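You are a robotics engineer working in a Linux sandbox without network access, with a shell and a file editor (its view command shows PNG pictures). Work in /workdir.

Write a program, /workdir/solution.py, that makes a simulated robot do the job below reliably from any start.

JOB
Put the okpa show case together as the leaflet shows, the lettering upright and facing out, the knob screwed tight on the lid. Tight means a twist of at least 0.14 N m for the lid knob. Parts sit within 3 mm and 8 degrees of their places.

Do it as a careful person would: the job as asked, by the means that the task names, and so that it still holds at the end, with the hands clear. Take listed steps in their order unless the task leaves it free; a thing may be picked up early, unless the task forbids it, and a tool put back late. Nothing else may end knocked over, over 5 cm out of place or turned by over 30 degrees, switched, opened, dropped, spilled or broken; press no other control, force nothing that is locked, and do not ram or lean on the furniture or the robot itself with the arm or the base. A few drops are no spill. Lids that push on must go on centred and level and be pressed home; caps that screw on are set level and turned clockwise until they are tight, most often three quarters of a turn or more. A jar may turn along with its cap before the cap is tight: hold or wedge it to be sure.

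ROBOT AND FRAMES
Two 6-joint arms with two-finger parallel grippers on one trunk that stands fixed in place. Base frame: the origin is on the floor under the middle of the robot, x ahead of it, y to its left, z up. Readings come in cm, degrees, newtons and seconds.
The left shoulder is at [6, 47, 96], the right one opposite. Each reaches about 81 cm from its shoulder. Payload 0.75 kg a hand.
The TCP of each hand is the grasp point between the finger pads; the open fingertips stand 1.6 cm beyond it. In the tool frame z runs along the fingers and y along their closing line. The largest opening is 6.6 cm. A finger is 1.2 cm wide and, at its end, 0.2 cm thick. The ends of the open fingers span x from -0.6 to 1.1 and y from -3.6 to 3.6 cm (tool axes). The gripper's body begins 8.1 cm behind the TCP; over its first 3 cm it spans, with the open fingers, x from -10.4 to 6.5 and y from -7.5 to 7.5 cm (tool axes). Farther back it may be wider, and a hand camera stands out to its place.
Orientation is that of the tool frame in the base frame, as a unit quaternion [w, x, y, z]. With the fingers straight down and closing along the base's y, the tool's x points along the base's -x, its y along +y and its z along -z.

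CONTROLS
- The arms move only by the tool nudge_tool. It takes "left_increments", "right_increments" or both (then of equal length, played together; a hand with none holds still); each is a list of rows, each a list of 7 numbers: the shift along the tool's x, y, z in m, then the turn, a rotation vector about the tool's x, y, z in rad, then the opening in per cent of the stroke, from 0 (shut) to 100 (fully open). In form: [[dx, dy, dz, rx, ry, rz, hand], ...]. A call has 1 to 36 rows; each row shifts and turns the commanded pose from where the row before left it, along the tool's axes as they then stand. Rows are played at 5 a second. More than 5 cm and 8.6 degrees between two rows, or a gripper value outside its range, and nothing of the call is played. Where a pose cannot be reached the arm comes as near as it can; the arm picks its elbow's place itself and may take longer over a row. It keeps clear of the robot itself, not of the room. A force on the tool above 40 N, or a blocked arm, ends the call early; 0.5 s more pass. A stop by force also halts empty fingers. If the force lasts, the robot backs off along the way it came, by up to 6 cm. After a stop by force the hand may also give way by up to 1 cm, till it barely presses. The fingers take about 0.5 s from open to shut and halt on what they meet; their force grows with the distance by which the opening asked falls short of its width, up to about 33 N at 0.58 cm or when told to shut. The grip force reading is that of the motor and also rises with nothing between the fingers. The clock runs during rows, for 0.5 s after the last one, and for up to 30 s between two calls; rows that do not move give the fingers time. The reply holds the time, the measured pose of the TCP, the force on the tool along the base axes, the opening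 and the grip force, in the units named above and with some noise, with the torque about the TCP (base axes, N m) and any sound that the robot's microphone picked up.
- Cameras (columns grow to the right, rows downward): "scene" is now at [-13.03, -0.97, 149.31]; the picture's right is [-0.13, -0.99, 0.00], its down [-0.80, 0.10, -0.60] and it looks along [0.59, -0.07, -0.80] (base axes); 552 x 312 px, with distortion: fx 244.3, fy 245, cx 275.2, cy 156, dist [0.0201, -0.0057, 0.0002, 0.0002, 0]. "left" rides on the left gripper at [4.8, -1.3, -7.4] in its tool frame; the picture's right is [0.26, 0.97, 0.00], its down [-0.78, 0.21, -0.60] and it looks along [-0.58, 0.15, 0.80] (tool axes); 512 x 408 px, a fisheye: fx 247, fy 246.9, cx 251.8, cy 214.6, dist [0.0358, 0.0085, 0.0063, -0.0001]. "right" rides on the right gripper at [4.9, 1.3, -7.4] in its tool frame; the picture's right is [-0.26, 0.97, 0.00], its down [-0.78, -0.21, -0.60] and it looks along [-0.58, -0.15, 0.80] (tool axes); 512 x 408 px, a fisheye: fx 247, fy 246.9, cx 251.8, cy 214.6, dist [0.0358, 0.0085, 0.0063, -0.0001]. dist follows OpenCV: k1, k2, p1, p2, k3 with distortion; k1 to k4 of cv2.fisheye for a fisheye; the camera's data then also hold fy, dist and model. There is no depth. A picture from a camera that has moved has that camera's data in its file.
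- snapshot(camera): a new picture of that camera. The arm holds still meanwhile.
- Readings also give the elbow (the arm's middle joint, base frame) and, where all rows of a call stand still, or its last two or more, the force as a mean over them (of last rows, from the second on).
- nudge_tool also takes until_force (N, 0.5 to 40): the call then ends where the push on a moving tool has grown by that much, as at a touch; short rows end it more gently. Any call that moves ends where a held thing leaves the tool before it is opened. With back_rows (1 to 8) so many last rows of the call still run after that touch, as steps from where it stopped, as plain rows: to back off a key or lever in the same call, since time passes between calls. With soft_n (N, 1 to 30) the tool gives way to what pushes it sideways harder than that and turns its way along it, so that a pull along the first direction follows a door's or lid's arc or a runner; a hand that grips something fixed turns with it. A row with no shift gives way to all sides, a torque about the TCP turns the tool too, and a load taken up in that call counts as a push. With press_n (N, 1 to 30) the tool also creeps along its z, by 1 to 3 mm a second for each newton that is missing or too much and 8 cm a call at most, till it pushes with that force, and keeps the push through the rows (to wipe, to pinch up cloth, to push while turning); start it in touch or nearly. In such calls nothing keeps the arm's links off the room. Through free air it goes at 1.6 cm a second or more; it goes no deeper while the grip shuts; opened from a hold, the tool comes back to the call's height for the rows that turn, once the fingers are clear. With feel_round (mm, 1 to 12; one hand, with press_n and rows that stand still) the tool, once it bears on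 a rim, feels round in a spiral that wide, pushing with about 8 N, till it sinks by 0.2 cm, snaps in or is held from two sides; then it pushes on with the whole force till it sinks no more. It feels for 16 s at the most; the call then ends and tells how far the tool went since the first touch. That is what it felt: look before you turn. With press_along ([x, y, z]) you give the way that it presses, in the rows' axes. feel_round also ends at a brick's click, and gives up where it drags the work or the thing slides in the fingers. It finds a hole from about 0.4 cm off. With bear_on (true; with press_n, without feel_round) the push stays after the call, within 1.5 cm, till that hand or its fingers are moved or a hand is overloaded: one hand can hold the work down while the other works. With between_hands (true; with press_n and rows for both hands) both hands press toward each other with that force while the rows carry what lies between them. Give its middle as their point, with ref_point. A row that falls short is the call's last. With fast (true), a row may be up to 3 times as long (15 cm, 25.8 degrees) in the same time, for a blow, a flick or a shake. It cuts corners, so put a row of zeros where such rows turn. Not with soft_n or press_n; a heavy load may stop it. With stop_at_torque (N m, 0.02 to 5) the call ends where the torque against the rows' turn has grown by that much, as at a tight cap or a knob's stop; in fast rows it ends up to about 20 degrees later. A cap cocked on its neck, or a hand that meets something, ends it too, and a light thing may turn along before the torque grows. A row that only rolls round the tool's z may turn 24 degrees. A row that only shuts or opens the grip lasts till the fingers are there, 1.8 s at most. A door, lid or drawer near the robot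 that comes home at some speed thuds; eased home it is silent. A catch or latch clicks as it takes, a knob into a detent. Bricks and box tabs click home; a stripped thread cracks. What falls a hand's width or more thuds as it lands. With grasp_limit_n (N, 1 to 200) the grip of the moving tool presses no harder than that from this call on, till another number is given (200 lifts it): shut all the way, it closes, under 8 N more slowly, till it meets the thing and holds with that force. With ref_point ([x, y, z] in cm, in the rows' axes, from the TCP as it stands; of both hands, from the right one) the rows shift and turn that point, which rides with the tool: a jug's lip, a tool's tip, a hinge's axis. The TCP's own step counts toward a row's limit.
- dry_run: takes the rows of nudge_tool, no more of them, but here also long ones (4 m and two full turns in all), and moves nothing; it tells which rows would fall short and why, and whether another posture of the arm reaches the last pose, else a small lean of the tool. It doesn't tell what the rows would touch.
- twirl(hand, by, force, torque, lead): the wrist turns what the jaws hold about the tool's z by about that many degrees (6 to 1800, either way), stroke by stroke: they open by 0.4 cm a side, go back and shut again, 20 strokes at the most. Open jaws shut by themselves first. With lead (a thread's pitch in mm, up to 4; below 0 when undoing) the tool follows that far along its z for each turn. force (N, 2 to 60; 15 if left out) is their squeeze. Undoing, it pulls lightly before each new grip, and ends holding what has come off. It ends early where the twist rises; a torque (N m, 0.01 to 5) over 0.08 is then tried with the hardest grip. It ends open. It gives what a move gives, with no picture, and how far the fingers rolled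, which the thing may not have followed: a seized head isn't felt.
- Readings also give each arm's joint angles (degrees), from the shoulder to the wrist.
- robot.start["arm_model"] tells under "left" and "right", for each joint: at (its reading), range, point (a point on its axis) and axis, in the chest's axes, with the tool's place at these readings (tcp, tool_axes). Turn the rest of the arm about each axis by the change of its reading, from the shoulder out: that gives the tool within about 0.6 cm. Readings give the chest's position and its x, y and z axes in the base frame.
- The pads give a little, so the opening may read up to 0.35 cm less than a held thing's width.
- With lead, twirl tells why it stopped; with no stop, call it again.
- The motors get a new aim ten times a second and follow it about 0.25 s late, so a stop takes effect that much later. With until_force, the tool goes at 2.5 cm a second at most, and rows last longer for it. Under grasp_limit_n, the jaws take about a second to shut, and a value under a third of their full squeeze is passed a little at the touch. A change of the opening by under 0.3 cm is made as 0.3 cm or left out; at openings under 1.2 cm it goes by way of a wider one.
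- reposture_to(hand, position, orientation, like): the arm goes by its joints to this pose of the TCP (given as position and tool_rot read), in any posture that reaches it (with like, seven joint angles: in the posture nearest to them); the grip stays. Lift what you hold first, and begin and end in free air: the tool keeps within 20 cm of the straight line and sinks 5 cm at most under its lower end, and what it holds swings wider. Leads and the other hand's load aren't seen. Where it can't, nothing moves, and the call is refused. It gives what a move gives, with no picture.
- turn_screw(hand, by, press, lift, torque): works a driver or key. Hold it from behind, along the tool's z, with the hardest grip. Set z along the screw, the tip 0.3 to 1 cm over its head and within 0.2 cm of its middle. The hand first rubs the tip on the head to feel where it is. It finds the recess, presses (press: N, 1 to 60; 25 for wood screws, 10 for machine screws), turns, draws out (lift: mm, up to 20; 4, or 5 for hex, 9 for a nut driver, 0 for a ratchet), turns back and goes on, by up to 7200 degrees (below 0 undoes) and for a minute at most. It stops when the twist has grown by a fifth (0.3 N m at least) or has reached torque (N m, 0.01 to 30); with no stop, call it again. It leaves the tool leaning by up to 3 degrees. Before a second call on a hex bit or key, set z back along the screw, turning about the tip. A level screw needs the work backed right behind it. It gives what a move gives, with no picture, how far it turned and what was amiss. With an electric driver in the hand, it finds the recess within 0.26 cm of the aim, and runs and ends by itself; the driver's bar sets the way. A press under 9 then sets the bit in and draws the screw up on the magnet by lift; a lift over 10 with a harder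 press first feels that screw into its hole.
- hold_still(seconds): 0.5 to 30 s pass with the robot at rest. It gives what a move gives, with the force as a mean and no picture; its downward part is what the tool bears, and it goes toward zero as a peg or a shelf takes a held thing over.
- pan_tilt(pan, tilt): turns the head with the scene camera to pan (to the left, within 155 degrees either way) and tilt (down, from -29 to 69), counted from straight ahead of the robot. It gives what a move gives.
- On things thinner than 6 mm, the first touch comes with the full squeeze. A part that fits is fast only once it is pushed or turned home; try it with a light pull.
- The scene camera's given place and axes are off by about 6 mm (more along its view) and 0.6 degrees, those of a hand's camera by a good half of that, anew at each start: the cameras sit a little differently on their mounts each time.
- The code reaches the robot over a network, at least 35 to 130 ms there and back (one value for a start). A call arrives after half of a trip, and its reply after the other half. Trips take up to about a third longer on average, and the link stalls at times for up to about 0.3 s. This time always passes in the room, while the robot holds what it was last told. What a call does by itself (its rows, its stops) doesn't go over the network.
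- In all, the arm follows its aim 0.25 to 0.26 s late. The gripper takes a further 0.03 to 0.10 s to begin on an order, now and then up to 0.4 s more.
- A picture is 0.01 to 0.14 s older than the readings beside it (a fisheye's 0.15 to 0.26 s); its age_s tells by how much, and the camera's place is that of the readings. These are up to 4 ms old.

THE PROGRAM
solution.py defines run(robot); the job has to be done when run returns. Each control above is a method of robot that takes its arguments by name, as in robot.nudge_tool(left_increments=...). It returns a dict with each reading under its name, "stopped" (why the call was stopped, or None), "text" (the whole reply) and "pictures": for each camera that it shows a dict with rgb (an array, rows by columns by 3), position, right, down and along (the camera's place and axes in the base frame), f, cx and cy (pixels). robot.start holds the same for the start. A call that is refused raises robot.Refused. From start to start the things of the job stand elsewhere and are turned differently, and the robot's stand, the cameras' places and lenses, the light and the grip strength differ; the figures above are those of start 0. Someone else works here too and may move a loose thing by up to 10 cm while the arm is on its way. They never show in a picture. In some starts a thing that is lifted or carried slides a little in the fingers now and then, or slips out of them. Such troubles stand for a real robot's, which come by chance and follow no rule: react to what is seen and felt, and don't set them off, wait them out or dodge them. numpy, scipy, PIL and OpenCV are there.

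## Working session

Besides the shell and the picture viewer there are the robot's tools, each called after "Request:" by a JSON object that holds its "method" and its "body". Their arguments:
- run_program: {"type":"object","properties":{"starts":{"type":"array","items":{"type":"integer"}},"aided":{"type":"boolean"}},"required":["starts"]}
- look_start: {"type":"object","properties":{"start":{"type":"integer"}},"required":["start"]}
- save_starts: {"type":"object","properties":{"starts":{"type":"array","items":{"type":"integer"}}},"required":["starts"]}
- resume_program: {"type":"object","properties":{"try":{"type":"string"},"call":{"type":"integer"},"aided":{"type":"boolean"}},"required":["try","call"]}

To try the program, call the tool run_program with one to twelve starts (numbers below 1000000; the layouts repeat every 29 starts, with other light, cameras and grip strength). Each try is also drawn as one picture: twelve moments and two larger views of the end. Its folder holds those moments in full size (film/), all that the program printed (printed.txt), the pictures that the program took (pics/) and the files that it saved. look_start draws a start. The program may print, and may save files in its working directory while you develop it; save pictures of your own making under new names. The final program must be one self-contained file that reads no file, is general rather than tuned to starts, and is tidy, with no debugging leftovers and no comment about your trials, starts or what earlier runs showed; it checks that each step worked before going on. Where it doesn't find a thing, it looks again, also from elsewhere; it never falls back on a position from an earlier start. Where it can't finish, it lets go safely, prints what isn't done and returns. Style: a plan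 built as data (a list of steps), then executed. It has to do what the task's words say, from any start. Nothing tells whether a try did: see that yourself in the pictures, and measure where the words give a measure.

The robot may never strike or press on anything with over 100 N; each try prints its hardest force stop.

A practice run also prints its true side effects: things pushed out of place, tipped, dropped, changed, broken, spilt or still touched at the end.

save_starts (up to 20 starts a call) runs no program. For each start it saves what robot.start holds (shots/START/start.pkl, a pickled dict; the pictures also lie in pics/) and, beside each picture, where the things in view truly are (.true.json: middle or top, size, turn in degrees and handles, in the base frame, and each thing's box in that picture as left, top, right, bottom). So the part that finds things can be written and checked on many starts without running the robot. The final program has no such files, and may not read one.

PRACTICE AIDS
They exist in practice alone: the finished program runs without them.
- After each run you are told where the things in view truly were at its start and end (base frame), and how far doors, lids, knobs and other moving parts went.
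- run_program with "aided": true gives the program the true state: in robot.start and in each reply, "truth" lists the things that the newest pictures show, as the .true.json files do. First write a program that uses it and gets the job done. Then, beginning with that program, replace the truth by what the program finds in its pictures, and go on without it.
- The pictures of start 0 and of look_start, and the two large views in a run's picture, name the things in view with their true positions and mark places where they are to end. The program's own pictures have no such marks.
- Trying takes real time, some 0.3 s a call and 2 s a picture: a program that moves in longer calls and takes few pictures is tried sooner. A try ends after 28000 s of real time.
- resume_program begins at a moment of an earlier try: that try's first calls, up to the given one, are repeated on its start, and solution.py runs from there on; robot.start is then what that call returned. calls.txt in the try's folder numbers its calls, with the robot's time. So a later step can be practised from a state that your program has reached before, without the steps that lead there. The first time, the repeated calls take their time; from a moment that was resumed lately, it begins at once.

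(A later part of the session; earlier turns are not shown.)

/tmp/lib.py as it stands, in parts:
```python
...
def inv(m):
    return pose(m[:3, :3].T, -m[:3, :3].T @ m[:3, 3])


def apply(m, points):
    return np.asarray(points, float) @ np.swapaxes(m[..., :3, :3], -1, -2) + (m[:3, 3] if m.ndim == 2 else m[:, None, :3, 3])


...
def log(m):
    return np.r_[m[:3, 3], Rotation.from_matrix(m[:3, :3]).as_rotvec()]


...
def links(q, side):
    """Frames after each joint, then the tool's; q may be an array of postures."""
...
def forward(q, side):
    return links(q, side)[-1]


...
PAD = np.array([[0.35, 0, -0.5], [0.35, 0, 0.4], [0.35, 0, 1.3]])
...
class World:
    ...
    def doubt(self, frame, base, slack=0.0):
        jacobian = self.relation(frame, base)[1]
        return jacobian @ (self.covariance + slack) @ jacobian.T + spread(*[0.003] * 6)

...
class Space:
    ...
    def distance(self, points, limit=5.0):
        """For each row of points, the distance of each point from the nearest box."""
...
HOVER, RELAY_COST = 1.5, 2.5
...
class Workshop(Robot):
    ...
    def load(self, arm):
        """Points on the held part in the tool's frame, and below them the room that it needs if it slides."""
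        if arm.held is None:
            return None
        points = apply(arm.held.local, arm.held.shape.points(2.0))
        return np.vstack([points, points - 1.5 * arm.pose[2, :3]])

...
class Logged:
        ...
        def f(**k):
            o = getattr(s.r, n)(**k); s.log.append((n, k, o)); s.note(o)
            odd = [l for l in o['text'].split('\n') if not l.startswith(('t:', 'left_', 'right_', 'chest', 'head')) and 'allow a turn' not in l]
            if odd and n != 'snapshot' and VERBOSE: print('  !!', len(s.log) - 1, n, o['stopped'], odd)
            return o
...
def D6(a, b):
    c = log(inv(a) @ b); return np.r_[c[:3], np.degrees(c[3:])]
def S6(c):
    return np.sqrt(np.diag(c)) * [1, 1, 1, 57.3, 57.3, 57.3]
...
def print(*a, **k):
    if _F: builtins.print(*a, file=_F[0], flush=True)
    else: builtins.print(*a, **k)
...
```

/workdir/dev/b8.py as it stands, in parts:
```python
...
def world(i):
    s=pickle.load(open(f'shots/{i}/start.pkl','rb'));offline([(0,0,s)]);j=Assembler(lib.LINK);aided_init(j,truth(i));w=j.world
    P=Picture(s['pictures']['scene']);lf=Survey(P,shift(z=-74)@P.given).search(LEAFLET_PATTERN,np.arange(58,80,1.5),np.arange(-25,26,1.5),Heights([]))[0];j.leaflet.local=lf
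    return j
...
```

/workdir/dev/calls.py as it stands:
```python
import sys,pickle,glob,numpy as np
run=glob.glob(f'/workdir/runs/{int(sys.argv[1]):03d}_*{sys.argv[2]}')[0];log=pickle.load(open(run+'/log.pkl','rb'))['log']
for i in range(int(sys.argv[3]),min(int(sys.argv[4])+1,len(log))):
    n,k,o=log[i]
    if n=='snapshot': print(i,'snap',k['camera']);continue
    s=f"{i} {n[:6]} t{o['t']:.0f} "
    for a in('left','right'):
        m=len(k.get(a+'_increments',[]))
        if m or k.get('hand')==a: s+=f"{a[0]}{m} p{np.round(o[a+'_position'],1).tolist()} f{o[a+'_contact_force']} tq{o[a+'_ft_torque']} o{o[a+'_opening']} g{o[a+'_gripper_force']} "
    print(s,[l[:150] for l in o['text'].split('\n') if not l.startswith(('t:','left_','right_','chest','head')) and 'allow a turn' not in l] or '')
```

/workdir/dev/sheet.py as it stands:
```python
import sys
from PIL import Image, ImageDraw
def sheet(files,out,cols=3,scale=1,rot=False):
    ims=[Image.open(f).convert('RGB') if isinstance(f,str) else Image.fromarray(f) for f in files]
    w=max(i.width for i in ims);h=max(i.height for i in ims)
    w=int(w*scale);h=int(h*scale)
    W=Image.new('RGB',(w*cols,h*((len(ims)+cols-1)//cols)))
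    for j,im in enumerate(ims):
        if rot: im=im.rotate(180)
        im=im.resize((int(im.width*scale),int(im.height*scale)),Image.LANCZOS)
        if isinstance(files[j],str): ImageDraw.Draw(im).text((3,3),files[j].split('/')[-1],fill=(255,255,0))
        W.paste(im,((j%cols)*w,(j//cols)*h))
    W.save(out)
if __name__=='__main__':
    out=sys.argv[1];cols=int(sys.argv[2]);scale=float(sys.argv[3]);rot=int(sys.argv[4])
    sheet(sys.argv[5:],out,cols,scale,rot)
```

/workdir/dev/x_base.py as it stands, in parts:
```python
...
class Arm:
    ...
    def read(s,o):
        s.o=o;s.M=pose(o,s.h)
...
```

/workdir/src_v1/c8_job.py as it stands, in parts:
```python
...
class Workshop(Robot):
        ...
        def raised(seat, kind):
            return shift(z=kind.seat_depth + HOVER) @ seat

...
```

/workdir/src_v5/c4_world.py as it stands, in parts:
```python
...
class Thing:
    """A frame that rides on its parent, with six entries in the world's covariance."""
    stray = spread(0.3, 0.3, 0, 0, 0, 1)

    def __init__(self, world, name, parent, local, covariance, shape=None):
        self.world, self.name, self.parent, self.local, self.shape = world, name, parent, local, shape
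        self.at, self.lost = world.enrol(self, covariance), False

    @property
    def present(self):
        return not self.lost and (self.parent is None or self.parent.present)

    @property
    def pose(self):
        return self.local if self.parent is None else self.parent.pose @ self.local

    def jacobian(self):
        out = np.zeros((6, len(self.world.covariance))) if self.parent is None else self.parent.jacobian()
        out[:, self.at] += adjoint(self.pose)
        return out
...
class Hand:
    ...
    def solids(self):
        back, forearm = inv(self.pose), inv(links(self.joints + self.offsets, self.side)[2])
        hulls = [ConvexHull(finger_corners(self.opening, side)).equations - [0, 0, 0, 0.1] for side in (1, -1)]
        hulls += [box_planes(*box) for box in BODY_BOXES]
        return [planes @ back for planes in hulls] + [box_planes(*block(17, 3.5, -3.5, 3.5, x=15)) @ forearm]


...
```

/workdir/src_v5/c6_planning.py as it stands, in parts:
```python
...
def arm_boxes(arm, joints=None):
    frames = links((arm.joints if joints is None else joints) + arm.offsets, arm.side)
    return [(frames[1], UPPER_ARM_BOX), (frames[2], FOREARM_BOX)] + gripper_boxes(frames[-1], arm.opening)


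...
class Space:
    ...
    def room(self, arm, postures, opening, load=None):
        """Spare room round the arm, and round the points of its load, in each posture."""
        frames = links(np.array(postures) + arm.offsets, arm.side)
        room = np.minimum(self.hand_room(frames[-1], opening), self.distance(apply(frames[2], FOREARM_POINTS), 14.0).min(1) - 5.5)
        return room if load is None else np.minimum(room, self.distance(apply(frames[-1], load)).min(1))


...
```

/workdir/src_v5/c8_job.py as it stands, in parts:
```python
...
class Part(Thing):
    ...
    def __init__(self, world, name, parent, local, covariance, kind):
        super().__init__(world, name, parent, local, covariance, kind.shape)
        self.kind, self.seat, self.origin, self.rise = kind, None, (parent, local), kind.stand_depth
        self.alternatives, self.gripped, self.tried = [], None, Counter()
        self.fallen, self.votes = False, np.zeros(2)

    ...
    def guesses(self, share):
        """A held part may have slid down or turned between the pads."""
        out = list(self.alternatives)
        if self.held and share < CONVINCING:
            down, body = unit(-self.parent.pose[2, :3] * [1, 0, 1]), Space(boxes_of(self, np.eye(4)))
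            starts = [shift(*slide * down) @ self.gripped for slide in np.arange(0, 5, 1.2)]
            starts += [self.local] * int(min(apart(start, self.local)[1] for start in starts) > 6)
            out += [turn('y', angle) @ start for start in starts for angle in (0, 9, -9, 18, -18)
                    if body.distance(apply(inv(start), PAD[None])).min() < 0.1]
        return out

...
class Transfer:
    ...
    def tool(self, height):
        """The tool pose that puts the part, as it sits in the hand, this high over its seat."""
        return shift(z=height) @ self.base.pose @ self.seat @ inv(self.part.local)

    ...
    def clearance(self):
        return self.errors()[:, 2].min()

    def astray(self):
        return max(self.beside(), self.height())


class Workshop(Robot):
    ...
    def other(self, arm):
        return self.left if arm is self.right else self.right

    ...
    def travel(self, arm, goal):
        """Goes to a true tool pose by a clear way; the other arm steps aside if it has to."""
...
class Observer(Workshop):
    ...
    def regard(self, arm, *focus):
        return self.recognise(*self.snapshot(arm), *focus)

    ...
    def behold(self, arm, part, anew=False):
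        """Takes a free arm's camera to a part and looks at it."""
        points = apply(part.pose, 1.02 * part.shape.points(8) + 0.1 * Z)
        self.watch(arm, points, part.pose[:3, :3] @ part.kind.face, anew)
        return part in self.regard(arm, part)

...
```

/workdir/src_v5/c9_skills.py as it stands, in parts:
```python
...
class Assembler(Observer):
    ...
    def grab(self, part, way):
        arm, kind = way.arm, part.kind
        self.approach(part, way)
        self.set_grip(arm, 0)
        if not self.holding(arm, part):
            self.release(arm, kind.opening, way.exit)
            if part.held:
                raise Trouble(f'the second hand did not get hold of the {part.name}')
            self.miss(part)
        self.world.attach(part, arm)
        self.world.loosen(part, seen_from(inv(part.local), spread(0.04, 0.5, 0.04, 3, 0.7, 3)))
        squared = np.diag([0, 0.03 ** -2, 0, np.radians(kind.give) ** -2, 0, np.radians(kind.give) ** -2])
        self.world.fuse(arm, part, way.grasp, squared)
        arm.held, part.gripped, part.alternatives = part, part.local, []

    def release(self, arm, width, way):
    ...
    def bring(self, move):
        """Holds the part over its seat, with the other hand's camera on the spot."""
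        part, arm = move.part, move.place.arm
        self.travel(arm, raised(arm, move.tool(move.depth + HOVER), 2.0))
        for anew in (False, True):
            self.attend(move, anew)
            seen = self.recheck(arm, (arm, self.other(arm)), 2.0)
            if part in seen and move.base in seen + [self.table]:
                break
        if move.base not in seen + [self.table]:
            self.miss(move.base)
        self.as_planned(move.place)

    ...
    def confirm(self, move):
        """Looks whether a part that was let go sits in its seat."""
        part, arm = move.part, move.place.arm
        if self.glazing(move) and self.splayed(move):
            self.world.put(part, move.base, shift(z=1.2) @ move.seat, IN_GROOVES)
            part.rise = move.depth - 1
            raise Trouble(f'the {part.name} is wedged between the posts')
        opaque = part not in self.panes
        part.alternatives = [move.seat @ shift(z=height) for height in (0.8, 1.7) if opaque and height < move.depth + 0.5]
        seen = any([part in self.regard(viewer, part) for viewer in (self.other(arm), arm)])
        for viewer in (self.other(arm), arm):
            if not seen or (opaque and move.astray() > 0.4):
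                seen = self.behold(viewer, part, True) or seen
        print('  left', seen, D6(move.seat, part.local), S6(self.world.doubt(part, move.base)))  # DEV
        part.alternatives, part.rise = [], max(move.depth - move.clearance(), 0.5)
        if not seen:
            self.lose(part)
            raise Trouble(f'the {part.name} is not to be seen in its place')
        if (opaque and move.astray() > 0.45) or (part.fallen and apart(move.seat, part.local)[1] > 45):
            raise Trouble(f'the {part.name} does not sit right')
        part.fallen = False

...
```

```bash
cd /workdir && python3 - <<'E'
import re
def sub(f,a,b,n=1):
    s=open(f).read();assert s.count(a)>=1,(f,a);open(f,'w').write(s.replace(a,b))
sub('src/c4_world.py','''    @property
    def pose(self):
        return self.mount @ forward(self.joints + self.offsets, self.side) @ inv(forward(self.joints, self.side)) @ self.read
''','''    def frames(self, postures):
        """True poses of the links at these joint readings."""
        mount = self.mount
        return [mount @ link for link in links(postures + self.offsets, self.side)]

    @property
    def pose(self):
        return self.frames(self.joints)[-1] @ inv(forward(self.joints, self.side)) @ self.read
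''')
sub('src/c4_world.py','inv(links(self.joints + self.offsets, self.side)[2])','inv(self.frames(self.joints)[2])')
sub('src/c6_planning.py','frames = links((arm.joints if joints is None else joints) + arm.offsets, arm.side)','frames = arm.frames(arm.joints if joints is None else joints)')
sub('src/c6_planning.py','frames = links(np.array(postures) + arm.offsets, arm.side)','frames = arm.frames(np.array(postures))')
E
grep -n "plain pane  *cost" -A48 runs/025_start36/dev.txt | head -80 | cut -c1-230
```

```text
152:plain pane    cost 2.2 seat [0. 8.] | r tilt 30^ at [4.5 0.  9.6] c0.0 c0.5 d0
153-  at grasp [-0.03  0.02 -0.02 -0.11  0.16 -0.25] [0.22 0.12 0.15 0.49 0.14 0.5 ]
154-  in hand moved [-0.04  0.   -0.01 -0.   -0.01  0.  ] [0.18 0.03 0.19 0.7  1.66 0.58] 0.23
155-  in hand moved [-0.02 -0.01  0.14  0.41  0.01 -0.13] [0.06 0.04 0.08 0.36 0.23 0.38] 0.23
156-   wide 287 l plinth same 0.81 [-0.09  0.02  0.    0.    0.05 -0.36]
157-  in hand moved [-0.   -0.   -0.06 -0.07 -0.02  0.04] [0.06 0.03 0.08 0.32 0.23 0.32] 0.23
158-   line [-0.17 -0.06 14.31 -0.23  0.22 -0.08]
159-   line [-0.06  0.14 13.68  0.41 -0.1  -0.1 ]
160-   line [-0.09  0.05 13.84 -0.01  0.04 -0.18]
161-  felt [ 0.01 -0.03 12.52 -0.22 -0.09  0.  ] -0.96 [ 2.5  7.9 -1.1]
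162-  in hand moved [ 0.   -0.    0.03 -0.2   0.1  -0.06] [0.12 0.04 0.13 0.51 0.32 0.45] 0.23
163-  dip [ 0.02 -0.04 12.55 -0.45 -0.19  0.01] 0.04 -0.91 [ 2.5  7.9 -1.1]
164-  felt [ 0.03  0.05 11.28 -0.05 -0.17  0.28] -2.19 [ 3.6  5.5 -0.3]
165-  in hand moved [ 0.02 -0.    0.04  0.04 -0.06  0.26] [0.16 0.04 0.16 0.58 0.37 0.46] 0.23
166-  dip [-0.    0.15 11.29  0.23 -0.11  0.47] 0.24 -2.19 [ 3.6  5.5 -0.3]
167-  down 10 [-0.01  0.06 10.03  0.06  0.15  0.22] [ 0.1 -1.1 -0.1]
168-  down 7.5 [ 0.   -0.01  7.54  0.09  0.04  0.19] [0.8 1.  0.6]
169-  down 5 [ 0.07 -0.03  5.14 -0.05 -0.1  -0.04] [0.8 1.  0.7]
170-  down 2.3 [ 0.11  0.02  2.53 -0.07 -0.14  0.18] [-0.8  0.5  1.4]
171-  fits [0.45, 0.98]
172-  splay -0.55 True [([33.2, -4.1, 77.7], 90), ([53.7, 2.7, 82.4], 0)]
173-  fits [0.33, 1.0]
174-  fits [0.46, 0.95]
175-  splay 0.11 False [([33.2, -4.1, 77.7], 90), ([54.1, 2.7, 82.4], 3)]
176-   wide 310 l plinth same 0.70 [-0.05  0.21  0.01 -0.55  1.12 -1.82]
177-   wide 310 l pane board same 0.84 [ 0.   -0.38 -0.02  0.17 -0.47 -0.82]
178-   see 310 l plain pane 0.24 12 False
179-   wide 311 r plinth same 0.64 [-0.2  -0.05  0.01 -0.21  0.15  2.02]
180-   wide 313 l lid same 0.79 [ 0.34 -0.23 -0.1   0.42 -0.05 -0.14]
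181-   see 313 l pane board 0.58 15 False
182-   see 313 l plain pane 0.19 13 False
183-   see 315 r plain pane 0.14 9 False
184-  left False [0. 0. 0. 0. 0. 0.] [0.12 0.04 0.3  0.2  1.   0.3 ]
185-slide in the plain long pane: the plain pane is not to be seen in its place
186-TROUBLE 315 ['fit', 'carry_out', 'confirm']
187-   wide 319 s plinth same 0.80 [-0.03 -0.   -0.   -0.    0.    0.3 ]
188:plain pane    cost 2.2 seat [0. 8.] | r tilt 40^ at [3.  0.  9.6] c0.0 c0.6 d1
189-  at grasp [ 0.09 -0.   -0.1  -0.06 -0.01  0.1 ] [0.25 0.23 0.19 1.51 1.01 1.69]
190-slide in the plain long pane: the plain pane is not where it was
191-TROUBLE 327 ['fit', 'carry_out', 'take_up', 'fetch', 'grab', 'miss']
192:plain pane    cost 2.2 seat [0. 8.] | r tilt 40^ at [1.5 0.  9.6] c0.0 c0.8 d1
193-  at grasp [ 0.01 -0.05  0.01  0.07 -0.01 -0.15] [0.24 0.21 0.2  1.51 1.01 1.69]
194-slide in the plain long pane: the plain pane is not where it was
195-TROUBLE 338 ['fit', 'carry_out', 'take_up', 'fetch', 'grab', 'miss']
196:plain pane    cost 2.3 seat [0. 8.] | r tilt 40^ at [ 3.   0.  10.4] c0.0 c0.3 d0
197-  at grasp [ 0.05 -0.12  0.02  0.14  0.1   0.25] [0.25 0.24 0.19 1.51 1.01 1.69]
198-slide in the plain long pane: the plain pane is not where it was
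199-TROUBLE 349 ['fit', 'carry_out', 'take_up', 'fetch', 'grab', 'miss']
200:plain pane    cost 2.3 seat [0. 8.] | r tilt 40^ at [ 1.5  0.  10.4] c0.0 c0.7 d0
201-  at grasp [ 0.11  0.09 -0.03 -0.18 -0.16 -0.08] [0.24 0.23 0.2  1.51 1.01 1.69]
202-slide in the plain long pane: the plain pane is not where it was
203-TROUBLE 360 ['fit', 'carry_out', 'take_up', 'fetch', 'grab', 'miss']
204:plain pane    cost 2.6 seat [0. 8.] | r tilt 40^ at [ 3.   0.  11.3] c0.0 c0.1 d0
205-   wide 365 r plinth same 0.84 [ 0.04 -0.05  0.11  0.06  0.1   0.05]
206-  at grasp [ 0.13 -0.06 -0.02  0.17 -0.14 -0.33] [0.26 0.25 0.2  1.51 1.   1.69]
207-slide in the plain long pane: the plain pane is not where it was
208-TROUBLE 371 ['fit', 'carry_out', 'take_up', 'fetch', 'grab', 'miss']
209:plain pane    cost 2.6 seat [0. 8.] | r tilt 30^ at [4.5 0.  9.6] c0.0 c0.4 d0
210-  at grasp [ 0.05 -0.08 -0.    0.14  0.14  0.32] [0.27 0.26 0.16 1.34 1.01 1.83]
211-slide in the plain long pane: the plain pane is not where it was
212-TROUBLE 382 ['fit', 'carry_out', 'take_up', 'fetch', 'grab', 'miss']
213:plain pane    cost 2.7 seat [0. 8.] | r tilt 40^ at [1.5 0.  9.6] c0.0 c0.8 d1
214-  at grasp [-0.08 -0.03 -0.12 -0.12 -0.09  0.41] [0.24 0.22 0.19 1.51 1.01 1.68]
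215-slide in the plain long pane: the plain pane is not where it was
216-TROUBLE 393 ['fit', 'carry_out', 'take_up', 'fetch', 'grab', 'miss']
217-   wide 396 s plinth same 0.80 [-0.05  0.05 -0.   -0.    0.   -0.35]
218:plain pane    cost 2.7 seat [0. 8.] | r tilt 40^ at [3.  0.  9.6] c0.0 c0.6 d1
219-  at grasp [-0.01 -0.11  0.15  0.28  0.09  0.14] [0.25 0.23 0.19 1.51 1.01 1.69]
220-slide in the plain long pane: the plain pane is not where it was
221-TROUBLE 404 ['fit', 'carry_out', 'take_up', 'fetch', 'grab', 'miss']
222-Not done: slide in the plain long pane; slide in the lettered pane, lettering outward; set the top frame on the posts; lay the lid in the frame; set the knob on the stud; screw the knob tight
```

```bash
cd /workdir && sed -n 95,151p runs/025_start36/dev.txt | cut -c1-200; grep -n '!!' runs/025_start36/dev.txt | cut -c1-200
```

```text
   see 184 l post 0.31 27 False
  left True [ 0.01 -0.    0.3  -0.07  0.33 -0.25] [0.05 0.12 0.08 1.07 0.28 1.23]
DONE 184 stand post 4 in the plinth cpu 86
  truth [{'name': 'corner post', 'centre': [33.1, -4.2, 77.7], 'yaw': 16.0, 'tilt': 90, 'foot_top_z': [76.7, 78.7]}] [ 30.74   2.96  74.52   0.03  -0.03 -91.15]
short pane    cost 6.3 seat [11.5  0. ] | r tilt 30 at [ 4.5  0.  11.3] c0.6 c3.5 d3
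  at grasp [ 0.04  0.02  0.07 -0.08 -0.27 -0.05] [0.21 0.13 0.14 0.49 0.18 0.51]
  in hand moved [-0.01 -0.    0.    0.    0.02  0.  ] [0.19 0.03 0.19 0.7  1.66 0.58] 0.21
  in hand moved [ 0.04  0.02  0.06 -0.54 -0.03  0.28] [0.08 0.03 0.09 0.41 0.18 0.39] 0.21
  in hand moved [-0.01  0.01  0.06  0.13  0.06 -0.14] [0.08 0.03 0.09 0.31 0.17 0.33] 0.21
   line [ 0.06 -0.04 14.4   0.12 -0.04  0.18]
   line [ 0.01 -0.1  14.15 -0.01  0.07  0.4 ]
   line [-0.06 -0.03 14.03 -0.01  0.13  0.1 ]
  felt [ 0.01  0.06 12.62  0.11  0.02 -0.12] -0.88 [7.5 4.1 0.1]
  in hand moved [-0.01  0.   -0.07  0.02 -0.    0.01] [0.12 0.03 0.13 0.45 0.25 0.42] 0.21
  dip [ 0.02  0.1  12.53  0.09 -0.01 -0.15] 0.12 -0.97 [7.5 4.1 0.1]
  felt [ 0.01  0.13 11.75  0.28 -0.02  0.06] -1.75 [7.2 3.1 0. ]
  in hand moved [ 0.01  0.    0.03  0.19 -0.1   0.07] [0.15 0.04 0.16 0.53 0.3  0.46] 0.21
  dip [ 0.04  0.1  11.77  0.17 -0.11  0.23] 0.13 -1.71 [7.2 3.1 0. ]
  down 10 [ 0.09  0.06 10.1   0.11 -0.04 -0.07] [ 6.7  4.2 -0.7]
  down 7.5 [ 0.07 -0.1   7.26 -0.26 -0.04  0.12] [-3.8 -1.4 -0.6]
  down 5 [-0.09 -0.09  5.12  0.01  0.24  0.5 ] [1.6 0.  1.5]
  down 2.3 [-0.02  0.03  2.4  -0.06  0.02  0.14] [-0.1 -0.6  0. ]
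  fits [0.98, 0.99]
  splay 0.16 True [([53.4, -13.4, 82.4], 0), ([53.7, 2.7, 82.4], 0)]
  fits [0.97, 0.99]
  splay -0.29 False [([53.4, -13.4, 82.3], 0), ([53.7, 2.6, 82.3], 0)]
  left True [ 0.   -0.   -0.03  0.    0.24 -0.01] [0.12 0.04 0.04 0.2  0.36 0.3 ]
DONE 224 slide in short pane 1 cpu 94
  truth [{'name': 'short pane', 'centre': [53.6, -5.3, 82.9], 'yaw': -91.0, 'tilt': 0, 'foot_top_z': [76.6, 89.2]}] [ 53.54  -5.5   76.5    0.03  -0.02 -91.19]
short pane    cost 0.7 seat [-11.5   0. ] | r tilt 0 at [ 0.   0.  10.4] c0.4 c0.0 d0
  at grasp [ 0.03 -0.05  0.12  0.11 -0.03 -0.21] [0.16 0.12 0.1  0.52 0.12 0.38]
  in hand moved [-0.02 -0.    0.02  0.   -0.03  0.  ] [0.19 0.03 0.18 0.7  1.66 0.58] 0.21
  in hand moved [ 0.12 -0.01  0.12 -0.01 -0.23  0.19] [0.05 0.03 0.09 0.4  0.21 0.29] 0.21
  in hand moved [ 0.03 -0.    0.   -0.1  -0.13 -0.07] [0.05 0.03 0.09 0.35 0.21 0.27] 0.21
   line [ 0.08  0.06 14.26 -0.1  -0.15 -0.47]
   line [ 0.02  0.07 14.02 -0.25 -0.1  -0.09]
  felt [ 0.01  0.04 12.63 -0.   -0.01  0.08] -0.87 [3.1 4.8 0.1]
  in hand moved [0.02 0.   0.02 0.02 0.13 0.06] [0.09 0.03 0.13 0.51 0.29 0.35] 0.21
  dip [ 0.06  0.06 12.65  0.03 -0.14  0.15] 0.08 -0.83 [3.1 4.8 0.1]
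  felt [ 0.25  0.06 11.47  0.11 -0.38  0.18] -1.98 [-1.5 -1.9 -0.8]
   wide 250 l plinth same 0.78 [-0.02 -0.07  0.04 -0.04 -0.05 -0.11]
  in hand moved [-0.02 -0.   -0.03 -0.3   0.   -0.04] [0.11 0.04 0.15 0.52 0.35 0.42] 0.21
  dip [ 0.21 -0.02 11.43 -0.2  -0.38  0.28] 0.21 -2.02 [-1.5 -1.9 -0.8]
  down 10 [ 0.13 -0.03  9.89 -0.21 -0.2   0.  ] [-0.4  0.7 -0.2]
  down 7.5 [ 0.11 -0.07  7.6  -0.15 -0.26  0.21] [ 1.1 -0.4  1.2]
  down 5 [ 0.11 -0.08  5.   -0.12 -0.14  0.13] [-0.2 -0.5  0.4]
  down 2.3 [ 0.13 -0.05  2.22 -0.01 -0.26  0.11] [-0.8  0.1  1.3]
  fits [0.95, 0.37]
  fits [1.0, 0.28]
  fits [0.96, 0.38]
  fits [0.96, 0.2]
  fits [0.99, 0.58]
  splay -0.32 False [([30.4, -13.0, 82.3], 0), ([33.2, -4.1, 77.7], 90)]
   wide 267 l short pane same 0.56 [ 0.14 -0.9  -0.75 -0.58 -0.27 -0.29]
  left True [ 0.   -0.01 -0.34  0.02 -0.34  0.05] [0.32 0.04 0.22 0.2  0.8  0.3 ]
DONE 268 slide in short pane 2 cpu 106
  truth [{'name': 'short pane', 'centre': [35.6, -2.8, 78.4], 'yaw': -75.0, 'tilt': 104, 'foot_top_z': [76.6, 80.2]}] [ 30.49  -5.04  76.48   0.04  -0.02 -91.27]
```

View /workdir/runs/025_start36/film.png

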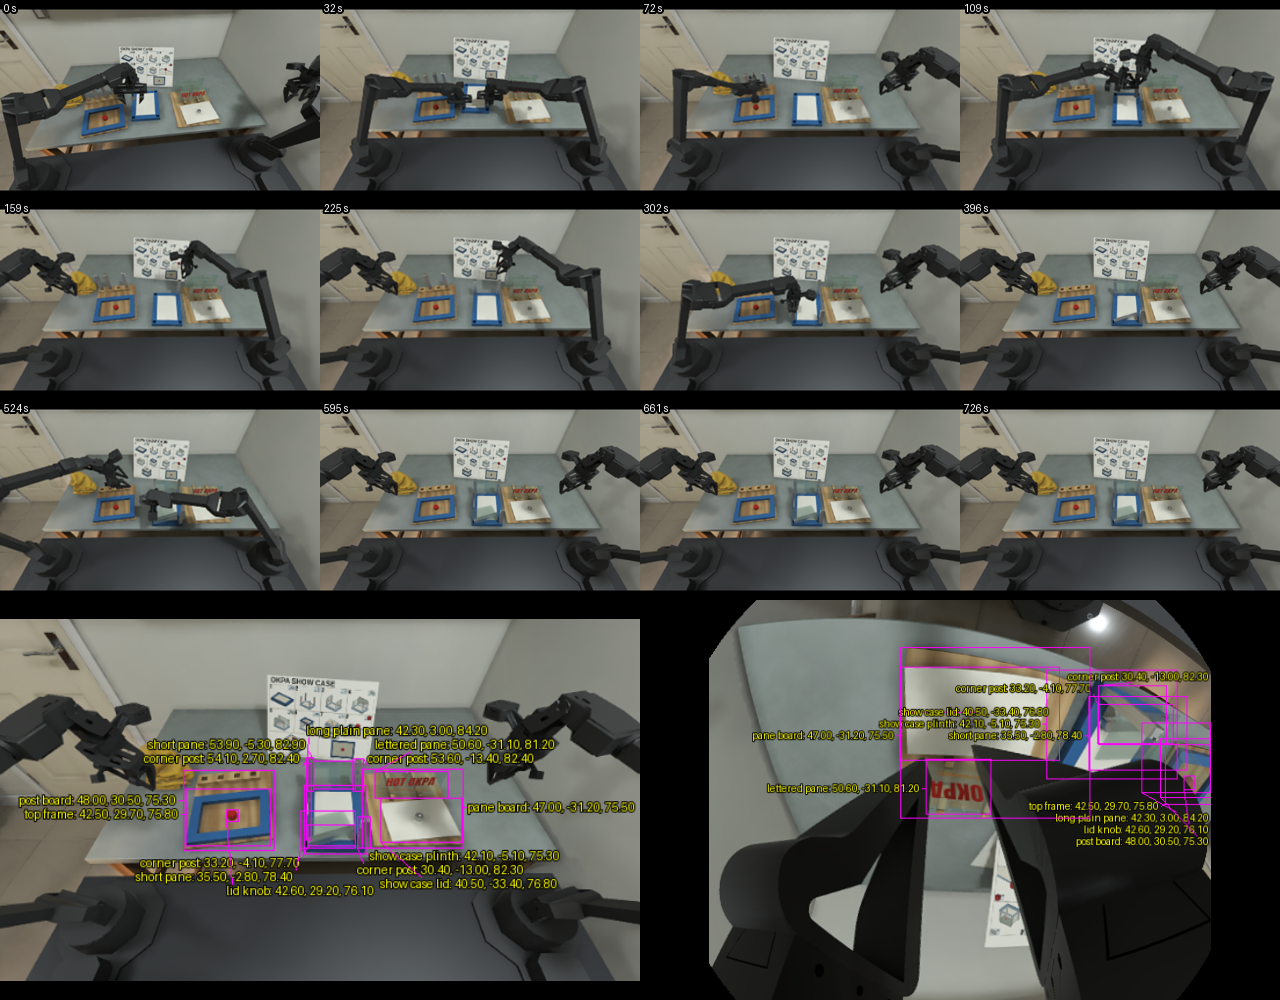

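```bash
cd /workdir && sed -n 66,97p runs/025_start36/dev.txt | cut -c1-220; python3 dev/calls.py 25 start36 160 185 | cut -c1-150
```

```text
  in hand moved [-0.    0.    0.    0.03  0.04  0.04] [0.04 0.02 0.06 0.12 0.13 0.3 ] 1.92
   line [-0.11  0.14  2.46  0.25  0.36  0.02]
   wide 141 l pane board same 0.68 [-0.07  0.16  0.01  0.06 -0.1  -0.22]
   line [ 0.04 -0.04  2.4  -0.15  0.09  0.09]
  felt [-0.01  0.01  1.15  0.   -0.12 -0.19] -0.85 [ 0.3 -1.   1.1]
  in hand moved [ 0.02  0.    0.03 -0.12  0.13  0.02] [0.13 0.02 0.17 0.41 1.68 0.5 ] 1.92
  dip [-0.04 -0.06  1.17 -0.13 -0.09 -0.28] 0.06 -0.82 [ 0.3 -1.   1.1]
  felt [ 0.01 -0.03  0.28 -0.13 -0.15 -0.02] -1.72 [ 0.8 -1.1  0.6]
  in hand moved [-0.02 -0.    0.01 -0.1   0.16  0.02] [0.17 0.03 0.21 0.51 2.04 0.66] 1.92
  dip [-0.04 -0.05  0.24 -0.27 -0.04 -0.06] 0.05 -1.75 [ 0.8 -1.1  0.6]
  down -0.7 [ 0.05 -0.37  0.01 -0.94 -0.13  0.08] [0.5 0.2 7.6]
  left True [ 0.02  0.01 -0.03  0.21 -0.06  0.46] [0.02 0.09 0.03 0.37 0.1  0.43]
DONE 151 stand post 3 in the plinth cpu 75
  truth [{'name': 'corner post', 'centre': [30.5, -12.9, 82.3], 'yaw': -1.0, 'tilt': 0, 'foot_top_z': [74.6, 90.1]}] [ 30.45 -13.05  74.51  -0.02  -0.02  -1.14]
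post          cost 0.0 seat [-11.5   8. ] | l tilt 0 at [ 0.   0.  10.5] c0.0 c0.0 d0
  at grasp [ 0.06  0.05  0.07 -0.02  0.07 -0.02] [0.19 0.08 0.08 0.16 0.2  0.49]
  in hand moved [-0.08 -0.01  0.06 -0.66  0.18 -0.08] [0.04 0.02 0.06 0.08 0.08 0.27] 1.93
  in hand moved [-0.    0.    0.01  0.1   0.01 -0.44] [0.04 0.01 0.05 0.05 0.08 0.29] 1.93
  in hand moved [ 0.01  0.01 -0.01 -0.12  0.02  0.01] [0.04 0.01 0.05 0.07 0.08 0.27] 1.93
   line [-0.13  0.05  2.6   0.14  0.19 -0.03]
   line [ 0.05 -0.01  2.49 -0.03 -0.01  0.16]
  felt [-0.04 -0.02  1.05  0.08 -0.18 -0.13] -0.95 [-0.3 -0.6  0.4]
  in hand moved [-0.    0.    0.   -0.02 -0.09 -0.06] [0.1  0.02 0.23 0.74 0.4  0.49] 1.93
  dip [-0.04 -0.08  1.04  0.04 -0.07 -0.26] 0.08 -0.95 [-0.3 -0.6  0.4]
  felt [-0.03 -0.08  0.15  0.1  -0.01 -0.34] -1.85 [ 0.2 -1.6  1.7]
   wide 178 r post JUMP 0.76 [ 0.91  0.34 -3.62  0.89 -3.72  0.43]
  in hand moved [ 0.49  0.1  -3.93  1.16  4.37  0.61] [0.25 0.08 0.4  1.1  0.61 0.65] 1.93
  dip [ 1.39  0.32 -3.74  1.34 -4.26  0.3 ] 1.40 -5.66 [ 0.2 -1.6  1.7]
  down -0.7 [-0.01 -0.2  -0.76 -0.16  0.07 -0.09] [-2.8  3.8 -0.9]
   see 184 l post 0.31 27 False
  left True [ 0.01 -0.    0.3  -0.07  0.33 -0.25] [0.05 0.12 0.08 1.07 0.28 1.23]
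DONE 184 stand post 4 in the plinth cpu 86
160 nudge_ t291 l2 p[59.8, 36.8, 85.3] f[6.4, -1.7, -1.0] tq[-0.01, 0.04, 0.0] o3.79 g0.0  
161 nudge_ t293 l2 p[59.8, 36.8, 85.3] f[6.3, -0.3, -0.1] tq[0.02, -0.01, 0.05] o1.93 g28.4  
162 nudge_ t296 l12 p[59.8, 36.8, 90.5] f[0.8, -0.2, -2.0] tq[0.02, -0.03, 0.08] o1.93 g27.8  
163 snap left
164 nudge_ t302 l27 p[30.8, 3.3, 90.3] f[0.6, -0.6, 0.5] tq[0.01, 0.06, -0.03] o1.93 g28.4  
165 nudge_ t308 r25 p[16.6, 1.6, 91.2] f[-0.4, -0.9, 0.7] tq[-0.08, -0.03, 0.02] o6.6 g0.1  
166 snap left
167 snap right
168 nudge_ t312 l7 p[30.6, 3.3, 87.9] f[0.9, 0.9, 0.9] tq[0.06, 0.0, -0.07] o1.93 g27.7  
169 snap left
170 snap right
171 nudge_ t315 l2 p[30.7, 3.3, 87.8] f[-0.3, -0.4, 0.5] tq[0.02, 0.05, -0.04] o1.93 g28.3  
172 snap left
173 nudge_ t316 l2 p[30.6, 3.1, 87.6] f[-2.4, 4.1, -0.4] tq[-0.04, -0.04, 0.01] o1.93 g28.5  
174 snap left
175 nudge_ t318 l6 p[30.6, 3.2, 86.2] f[-0.3, -0.6, 0.4] tq[0.01, 0.01, 0.04] o1.93 g28.4  
176 snap right
177 nudge_ t321 l4 p[30.6, 3.2, 85.3] f[0.2, -1.6, 1.7] tq[0.01, 0.03, -0.02] o1.93 g28.2  
178 snap right
179 nudge_ t325 l7 p[30.4, 3.6, 88.3] f[-2.8, 3.8, -0.9] tq[-0.03, 0.01, 0.03] o1.93 g27.8  
180 nudge_ t326 l2 p[30.5, 3.6, 88.3] f[2.5, -2.5, -0.7] tq[0.0, 0.06, -0.04] o1.93 g27.6  
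181 nudge_ t327 l2 p[30.5, 3.6, 88.3] f[1.5, -2.5, -1.2] tq[0.01, 0.05, -0.04] o3.83 g0.1  
182 nudge_ t329 l9 p[30.3, 7.6, 94.8] f[2.4, -3.5, 0.2] tq[-0.06, -0.01, 0.04] o3.83 g0.0  
183 snap right
184 snap left
185 nudge_ t334 l14 p[29.8, 39.4, 106.2] f[2.2, -0.1, 0.3] tq[0.03, 0.01, -0.02] o6.6 g0.0  
```

```bash
cd /workdir && python3 dev/lv.py runs/025_start36 2 1.5 -o 176 178 183 184
```

```text
(no output)
```

View /workdir/pics/a.png

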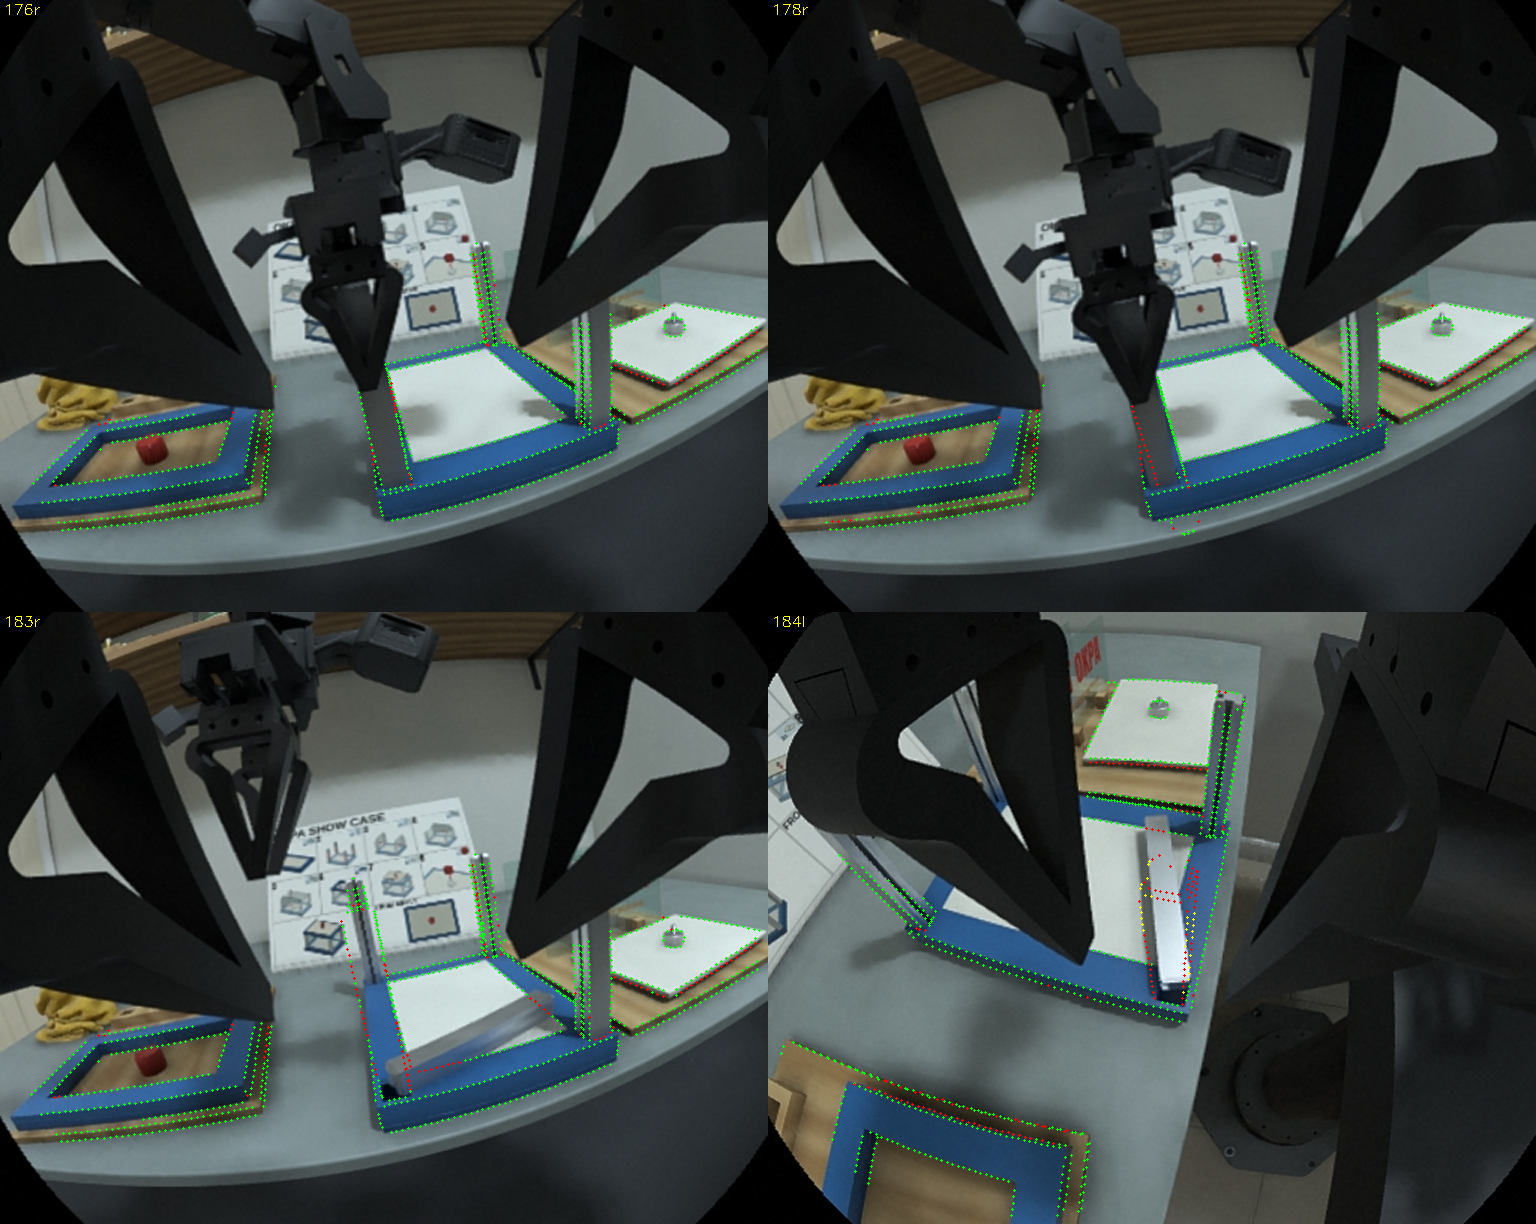

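```bash
cd /workdir && cat > dev/n2.py <<'E'
import sys,glob,pickle,re,numpy as np,collections
out=collections.defaultdict(list)
for d in sorted(sum([glob.glob(f'runs/{r}_*') for r in sys.argv[1:]],[])):
    D=pickle.load(open(d+'/log.pkl','rb'));log=D['log'];txt=open(d+'/dev.txt').read()
    for n,task in re.findall(r'^DONE (\d+) (.*) cpu',txt,re.M):
        n=int(n)
        name='post' if 'stand post' in task else 'pane' if 'pane' in task else 'top frame' if 'top frame' in task else 'lid' if 'lay the' in task else 'knob' if 'stud' in task else None
        if not name: continue
        k=n
        while not(log[k][0]=='nudge_tool' and any(log[k][2][s+'_gripper_force']>10 for s in('left','right'))): k-=1
        v=[(c[0],'-' if f is None else '%d%s'%(100*f.mean(),'' if g else 'F')) for m,c,t,uv,f,g in D['seen'] if k<m<=n and t.endswith(name)]
        out[name].append('/'.join(b for a,b in v)+('*' if (d[5:],n)==('025_start36',184) else ''))
for k,v in out.items(): print(k,' '.join(v))
E
python3 dev/n2.py 025 017
```

```text
post 98/98 82/83 96/87 99/80 97/81 86/98 91/92 97/74 80/87 97/92 94/91 97/93 98/95 95/77 79/84 97/93 98/96 100/69 99/73 98/97 98/96 81/94 94/91 71/98 93/86 97/65 75/83 97/87 96/99 97/93 78/94 95/81 96/63 89/90 88/83 94/78 98/84 90/89 96/88 98/95 69/93 97/80 81/86 97/82 99/90 94/94 98/96 86/95 100/98 97/97 99/81 90/93 91/81 98/89 98/96 92/89 98/100 74/86 92/90 97/80 96/81 98/94 99/92 95/98 99/81 94/93 96/79 85/84/97/92 96/93 98/96 75/81 97/91 91/84 92/96 95/92 95/99 92/81 93/98 92/93 57/30F* 94/89 97/100 98/98 91/78 96/88 92/90 92/82 98/91 91/94 92/97 98/97 99/94 99/85 97/86 98/96 96/85
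pane 79/- 93/- 100/- 84/- 49/- 57/- 53/- 79/- 57/- 94/- 51/- 35/- 41/- 44/- 42/- 81/- 49/- 59/- 48/- 54/- 50/- 40/- 68/- 71/- 50/- 56/- 82/- 82/- 36/- 14F/-/8F/63 92/- 64/- 0F/-/95/27 60/- 82/- 97/- 50/- 86/- 34/- 38/- 56/- 81/- 12F/-/36/41 34/- 48/-/47/38 81/- 97/- 48/- 16F/-/22F/37 57/- 45/- 64/- 58/- 43/- 91/- 50/- 90/- 94/- 62/- 36/- 53/- 36/- 75/- 51/- 38/- 86/- 47/- 18F/-/40 47/- 52/- 63/- 44/- 45/- 65/- 55/- 76/- 76/- 5F/-/33 49/- 64/- 72/- 43/- 43/- 61/- 66/- 44/- 57/- 28/- 97/- 55/- 35/-
top frame 83/96 72/94 77/98 83/98 96/97 88/95 89/80 75/98 91/94 83/97 91/97 96/98 76/86 89/95 88/93 74/98 81/95
lid 77/92 84/93 78/90 74/98 79/93 77/91 85/89 86/93 76/94 73/94 83/94 80/95 78/96 78/93 81/97 90/89 85/94
knob 77/86 94/77 87/85 94/95 100/83 100/88 97/100 96/81 100/88 100/85 91/70 79/86 100/67 93/78 100/86 91/89 100/97
```

```bash
cd /workdir && python3 - <<'E'
def sub(f,a,b,n=1):
    s=open(f).read();assert s.count(a)>=1,(f,a);open(f,'w').write(s.replace(a,b))
sub('src/c9_skills.py','''        seen = any([part in self.regard(viewer, part) for viewer in (self.other(arm), arm)])
        for viewer in (self.other(arm), arm):
            if not seen or (opaque and move.astray() > 0.4):
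                seen = self.behold(viewer, part, True) or seen
        print('  left', seen, D6(move.seat, part.local), S6(self.world.doubt(part, move.base)))  # DEV
        part.alternatives, part.rise = [], max(move.depth - move.clearance(), 0.5)
        if not seen:
''','''        sightings, needed = sum(part in self.regard(viewer, part) for viewer in (self.other(arm), arm)), 2 if opaque else 1
        for viewer in (self.other(arm), arm):
            if sightings < needed or (opaque and move.astray() > 0.4):
                sightings += self.behold(viewer, part, True)
        print('  left', sightings, D6(move.seat, part.local), S6(self.world.doubt(part, move.base)))  # DEV
        part.alternatives, part.rise = [], max(move.depth - move.clearance(), 0.5)
        if sightings < needed:
''')
sub('src/c8_job.py','''        self.alternatives, self.gripped, self.tried = [], None, Counter()
''','''        self.alternatives, self.gripped, self.floor, self.tried = [], None, 0.0, Counter()
''')
sub('src/c8_job.py','''        """A held part may have slid down or turned between the pads."""''','''        """A held part may have turned between the pads, or slid down as far as the floor of its seat."""''')
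sub('src/c8_job.py','''                    if body.distance(apply(inv(start), PAD[None])).min() < 0.1]''','''                    if body.distance(apply(inv(start), PAD[None])).min() < 0.1 and (self.parent.pose @ start)[2, 3] > self.floor - 0.6]''')
sub('src/c9_skills.py','''        arm.held, part.gripped, part.alternatives = part, part.local, []
''','''        arm.held, part.gripped, part.floor, part.alternatives = part, part.local, self.table.pose[2, 3], []
''')
sub('src/c9_skills.py','''        self.travel(arm, raised(arm, move.tool(move.depth + HOVER), 2.0))
''','''        self.travel(arm, raised(arm, move.tool(move.depth + HOVER), 2.0))
        part.floor = (move.base.pose @ move.seat)[2, 3]
''')
E
grep -n "twirl\|screwed\|TROUBLE\|out of reach" runs/025_start29/dev.txt | tail -22 | cut -c1-260; python3 dev/calls.py 25 start29 462 474 | cut -c1-200
```

```text
282:  !! 448 twirl None ['fingers rolled: 450.0', 'strokes: 4']
283:twirl None 450.0 4 [{'name': 'lid knob', 'centre': [38.7, 4.5, 94.6], 'yaw': -38.0, 'tilt': 0, 'foot_top_z': [93.4, 95.8]}]
285:screwed [ -0.17   0.03   3.03  -0.01  -0.   143.97] [38.47  4.89 74.05  0.03  0.03 89.03]
289:  !! 457 twirl None ['fingers rolled: 450.0', 'strokes: 4']
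290:twirl None 450.0 4 [{'name': 'lid knob', 'centre': [38.7, 4.5, 94.5], 'yaw': -126.0, 'tilt': 0, 'foot_top_z': [93.3, 95.7]}]
292:screwed [ -0.16   0.02   2.86  -0.01   0.   143.94] [38.49  4.99 74.05  0.03  0.03 89.2 ]
296:  !! 466 twirl None ['fingers rolled: 293.0', 'strokes: 5']
297:twirl None 293.0 5 [{'name': 'lid knob', 'centre': [38.7, 4.4, 94.4], 'yaw': -56.0, 'tilt': 0, 'foot_top_z': [93.2, 95.6]}]
298:  !! 468 nudge_tool None ['left hand out of reach, approached as far as the arm can: row 3 (row 3: joint 6 at its end (1 is at the shoulder); short by 0.9 cm and 1.0 degrees)']
299:screw the knob tight: the arm stopped on its way: out of reach
300:TROUBLE 468 ['tighten', 'release', 'glide', 'follow']
303:  !! 477 twirl the twist at the wrist rose to the torque asked for ['fingers rolled: 288.0', 'strokes: 5', 'stopped: the twist at the wrist rose to the torque asked for']
304:twirl the twist at the wrist rose to the torque asked for 288.0 5 [{'name': 'lid knob', 'centre': [38.6, 4.3, 94.3], 'yaw': 50.0, 'tilt': 0, 'foot_top_z': [93.1, 95.5]}]
305:screwed [ -0.    -0.03   2.75  -0.04   0.   143.78] [38.42  4.97 74.05  0.03  0.03 88.88]
307:  !! 486 twirl the twist at the wrist rose to the torque asked for ['fingers rolled: 13.0', 'strokes: 2', 'stopped: the twist at the wrist rose to the torque asked for']
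308:twirl the twist at the wrist rose to the torque asked for 13.0 2 [{'name': 'lid knob', 'centre': [38.8, 4.2, 94.3], 'yaw': 51.0, 'tilt': 0, 'foot_top_z': [93.1, 95.5]}]
309:screwed [ -0.     0.     2.81  -0.06  -0.   143.74] [38.6   4.88 74.05  0.03  0.03 90.07]
462 snap left
463 nudge_ t903 l5 p[37.4, 5.0, 97.0] f[-3.6, 4.8, -1.5] tq[0.07, 0.02, 0.04] o5.38 g0.1  
464 snap left
465 nudge_ t905 l4 p[38.6, 4.2, 95.4] f[-4.5, 4.9, -1.1] tq[-0.07, -0.04, 0.04] o5.38 g0.0  
466 twirl t978 l0 p[38.6, 3.8, 94.6] f[1.6, -1.6, 0.8] tq[-0.03, 0.04, 0.02] o6.6 g0.0  ['fingers rolled: 293.0', 'strokes: 5']
467 nudge_ t979 l2 p[38.6, 3.8, 94.6] f[1.5, -1.5, 1.5] tq[-0.02, 0.01, 0.03] o6.6 g0.1  
468 nudge_ t980 l7 p[39.1, 3.0, 95.5] f[-3.5, 5.0, -1.3] tq[-0.03, -0.01, 0.03] o6.6 g0.0  ['left hand out of reach, approached as far as the arm can: row 3 (row 3: joint 6 at its end (1 is at the sho
469 hold_s t982  
470 nudge_ t989 l34 p[35.9, 6.1, 99.1] f[3.3, -5.6, 1.0] tq[-0.06, -0.04, -0.04] o5.4 g0.0  
471 snap left
472 nudge_ t991 l4 p[37.5, 4.6, 96.8] f[-3.6, 3.9, -1.3] tq[-0.01, 0.0, 0.03] o5.4 g0.1  
473 snap left
474 nudge_ t993 l4 p[38.6, 3.9, 95.2] f[-3.2, 4.3, -1.8] tq[0.01, -0.03, 0.02] o5.4 g0.1  
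```

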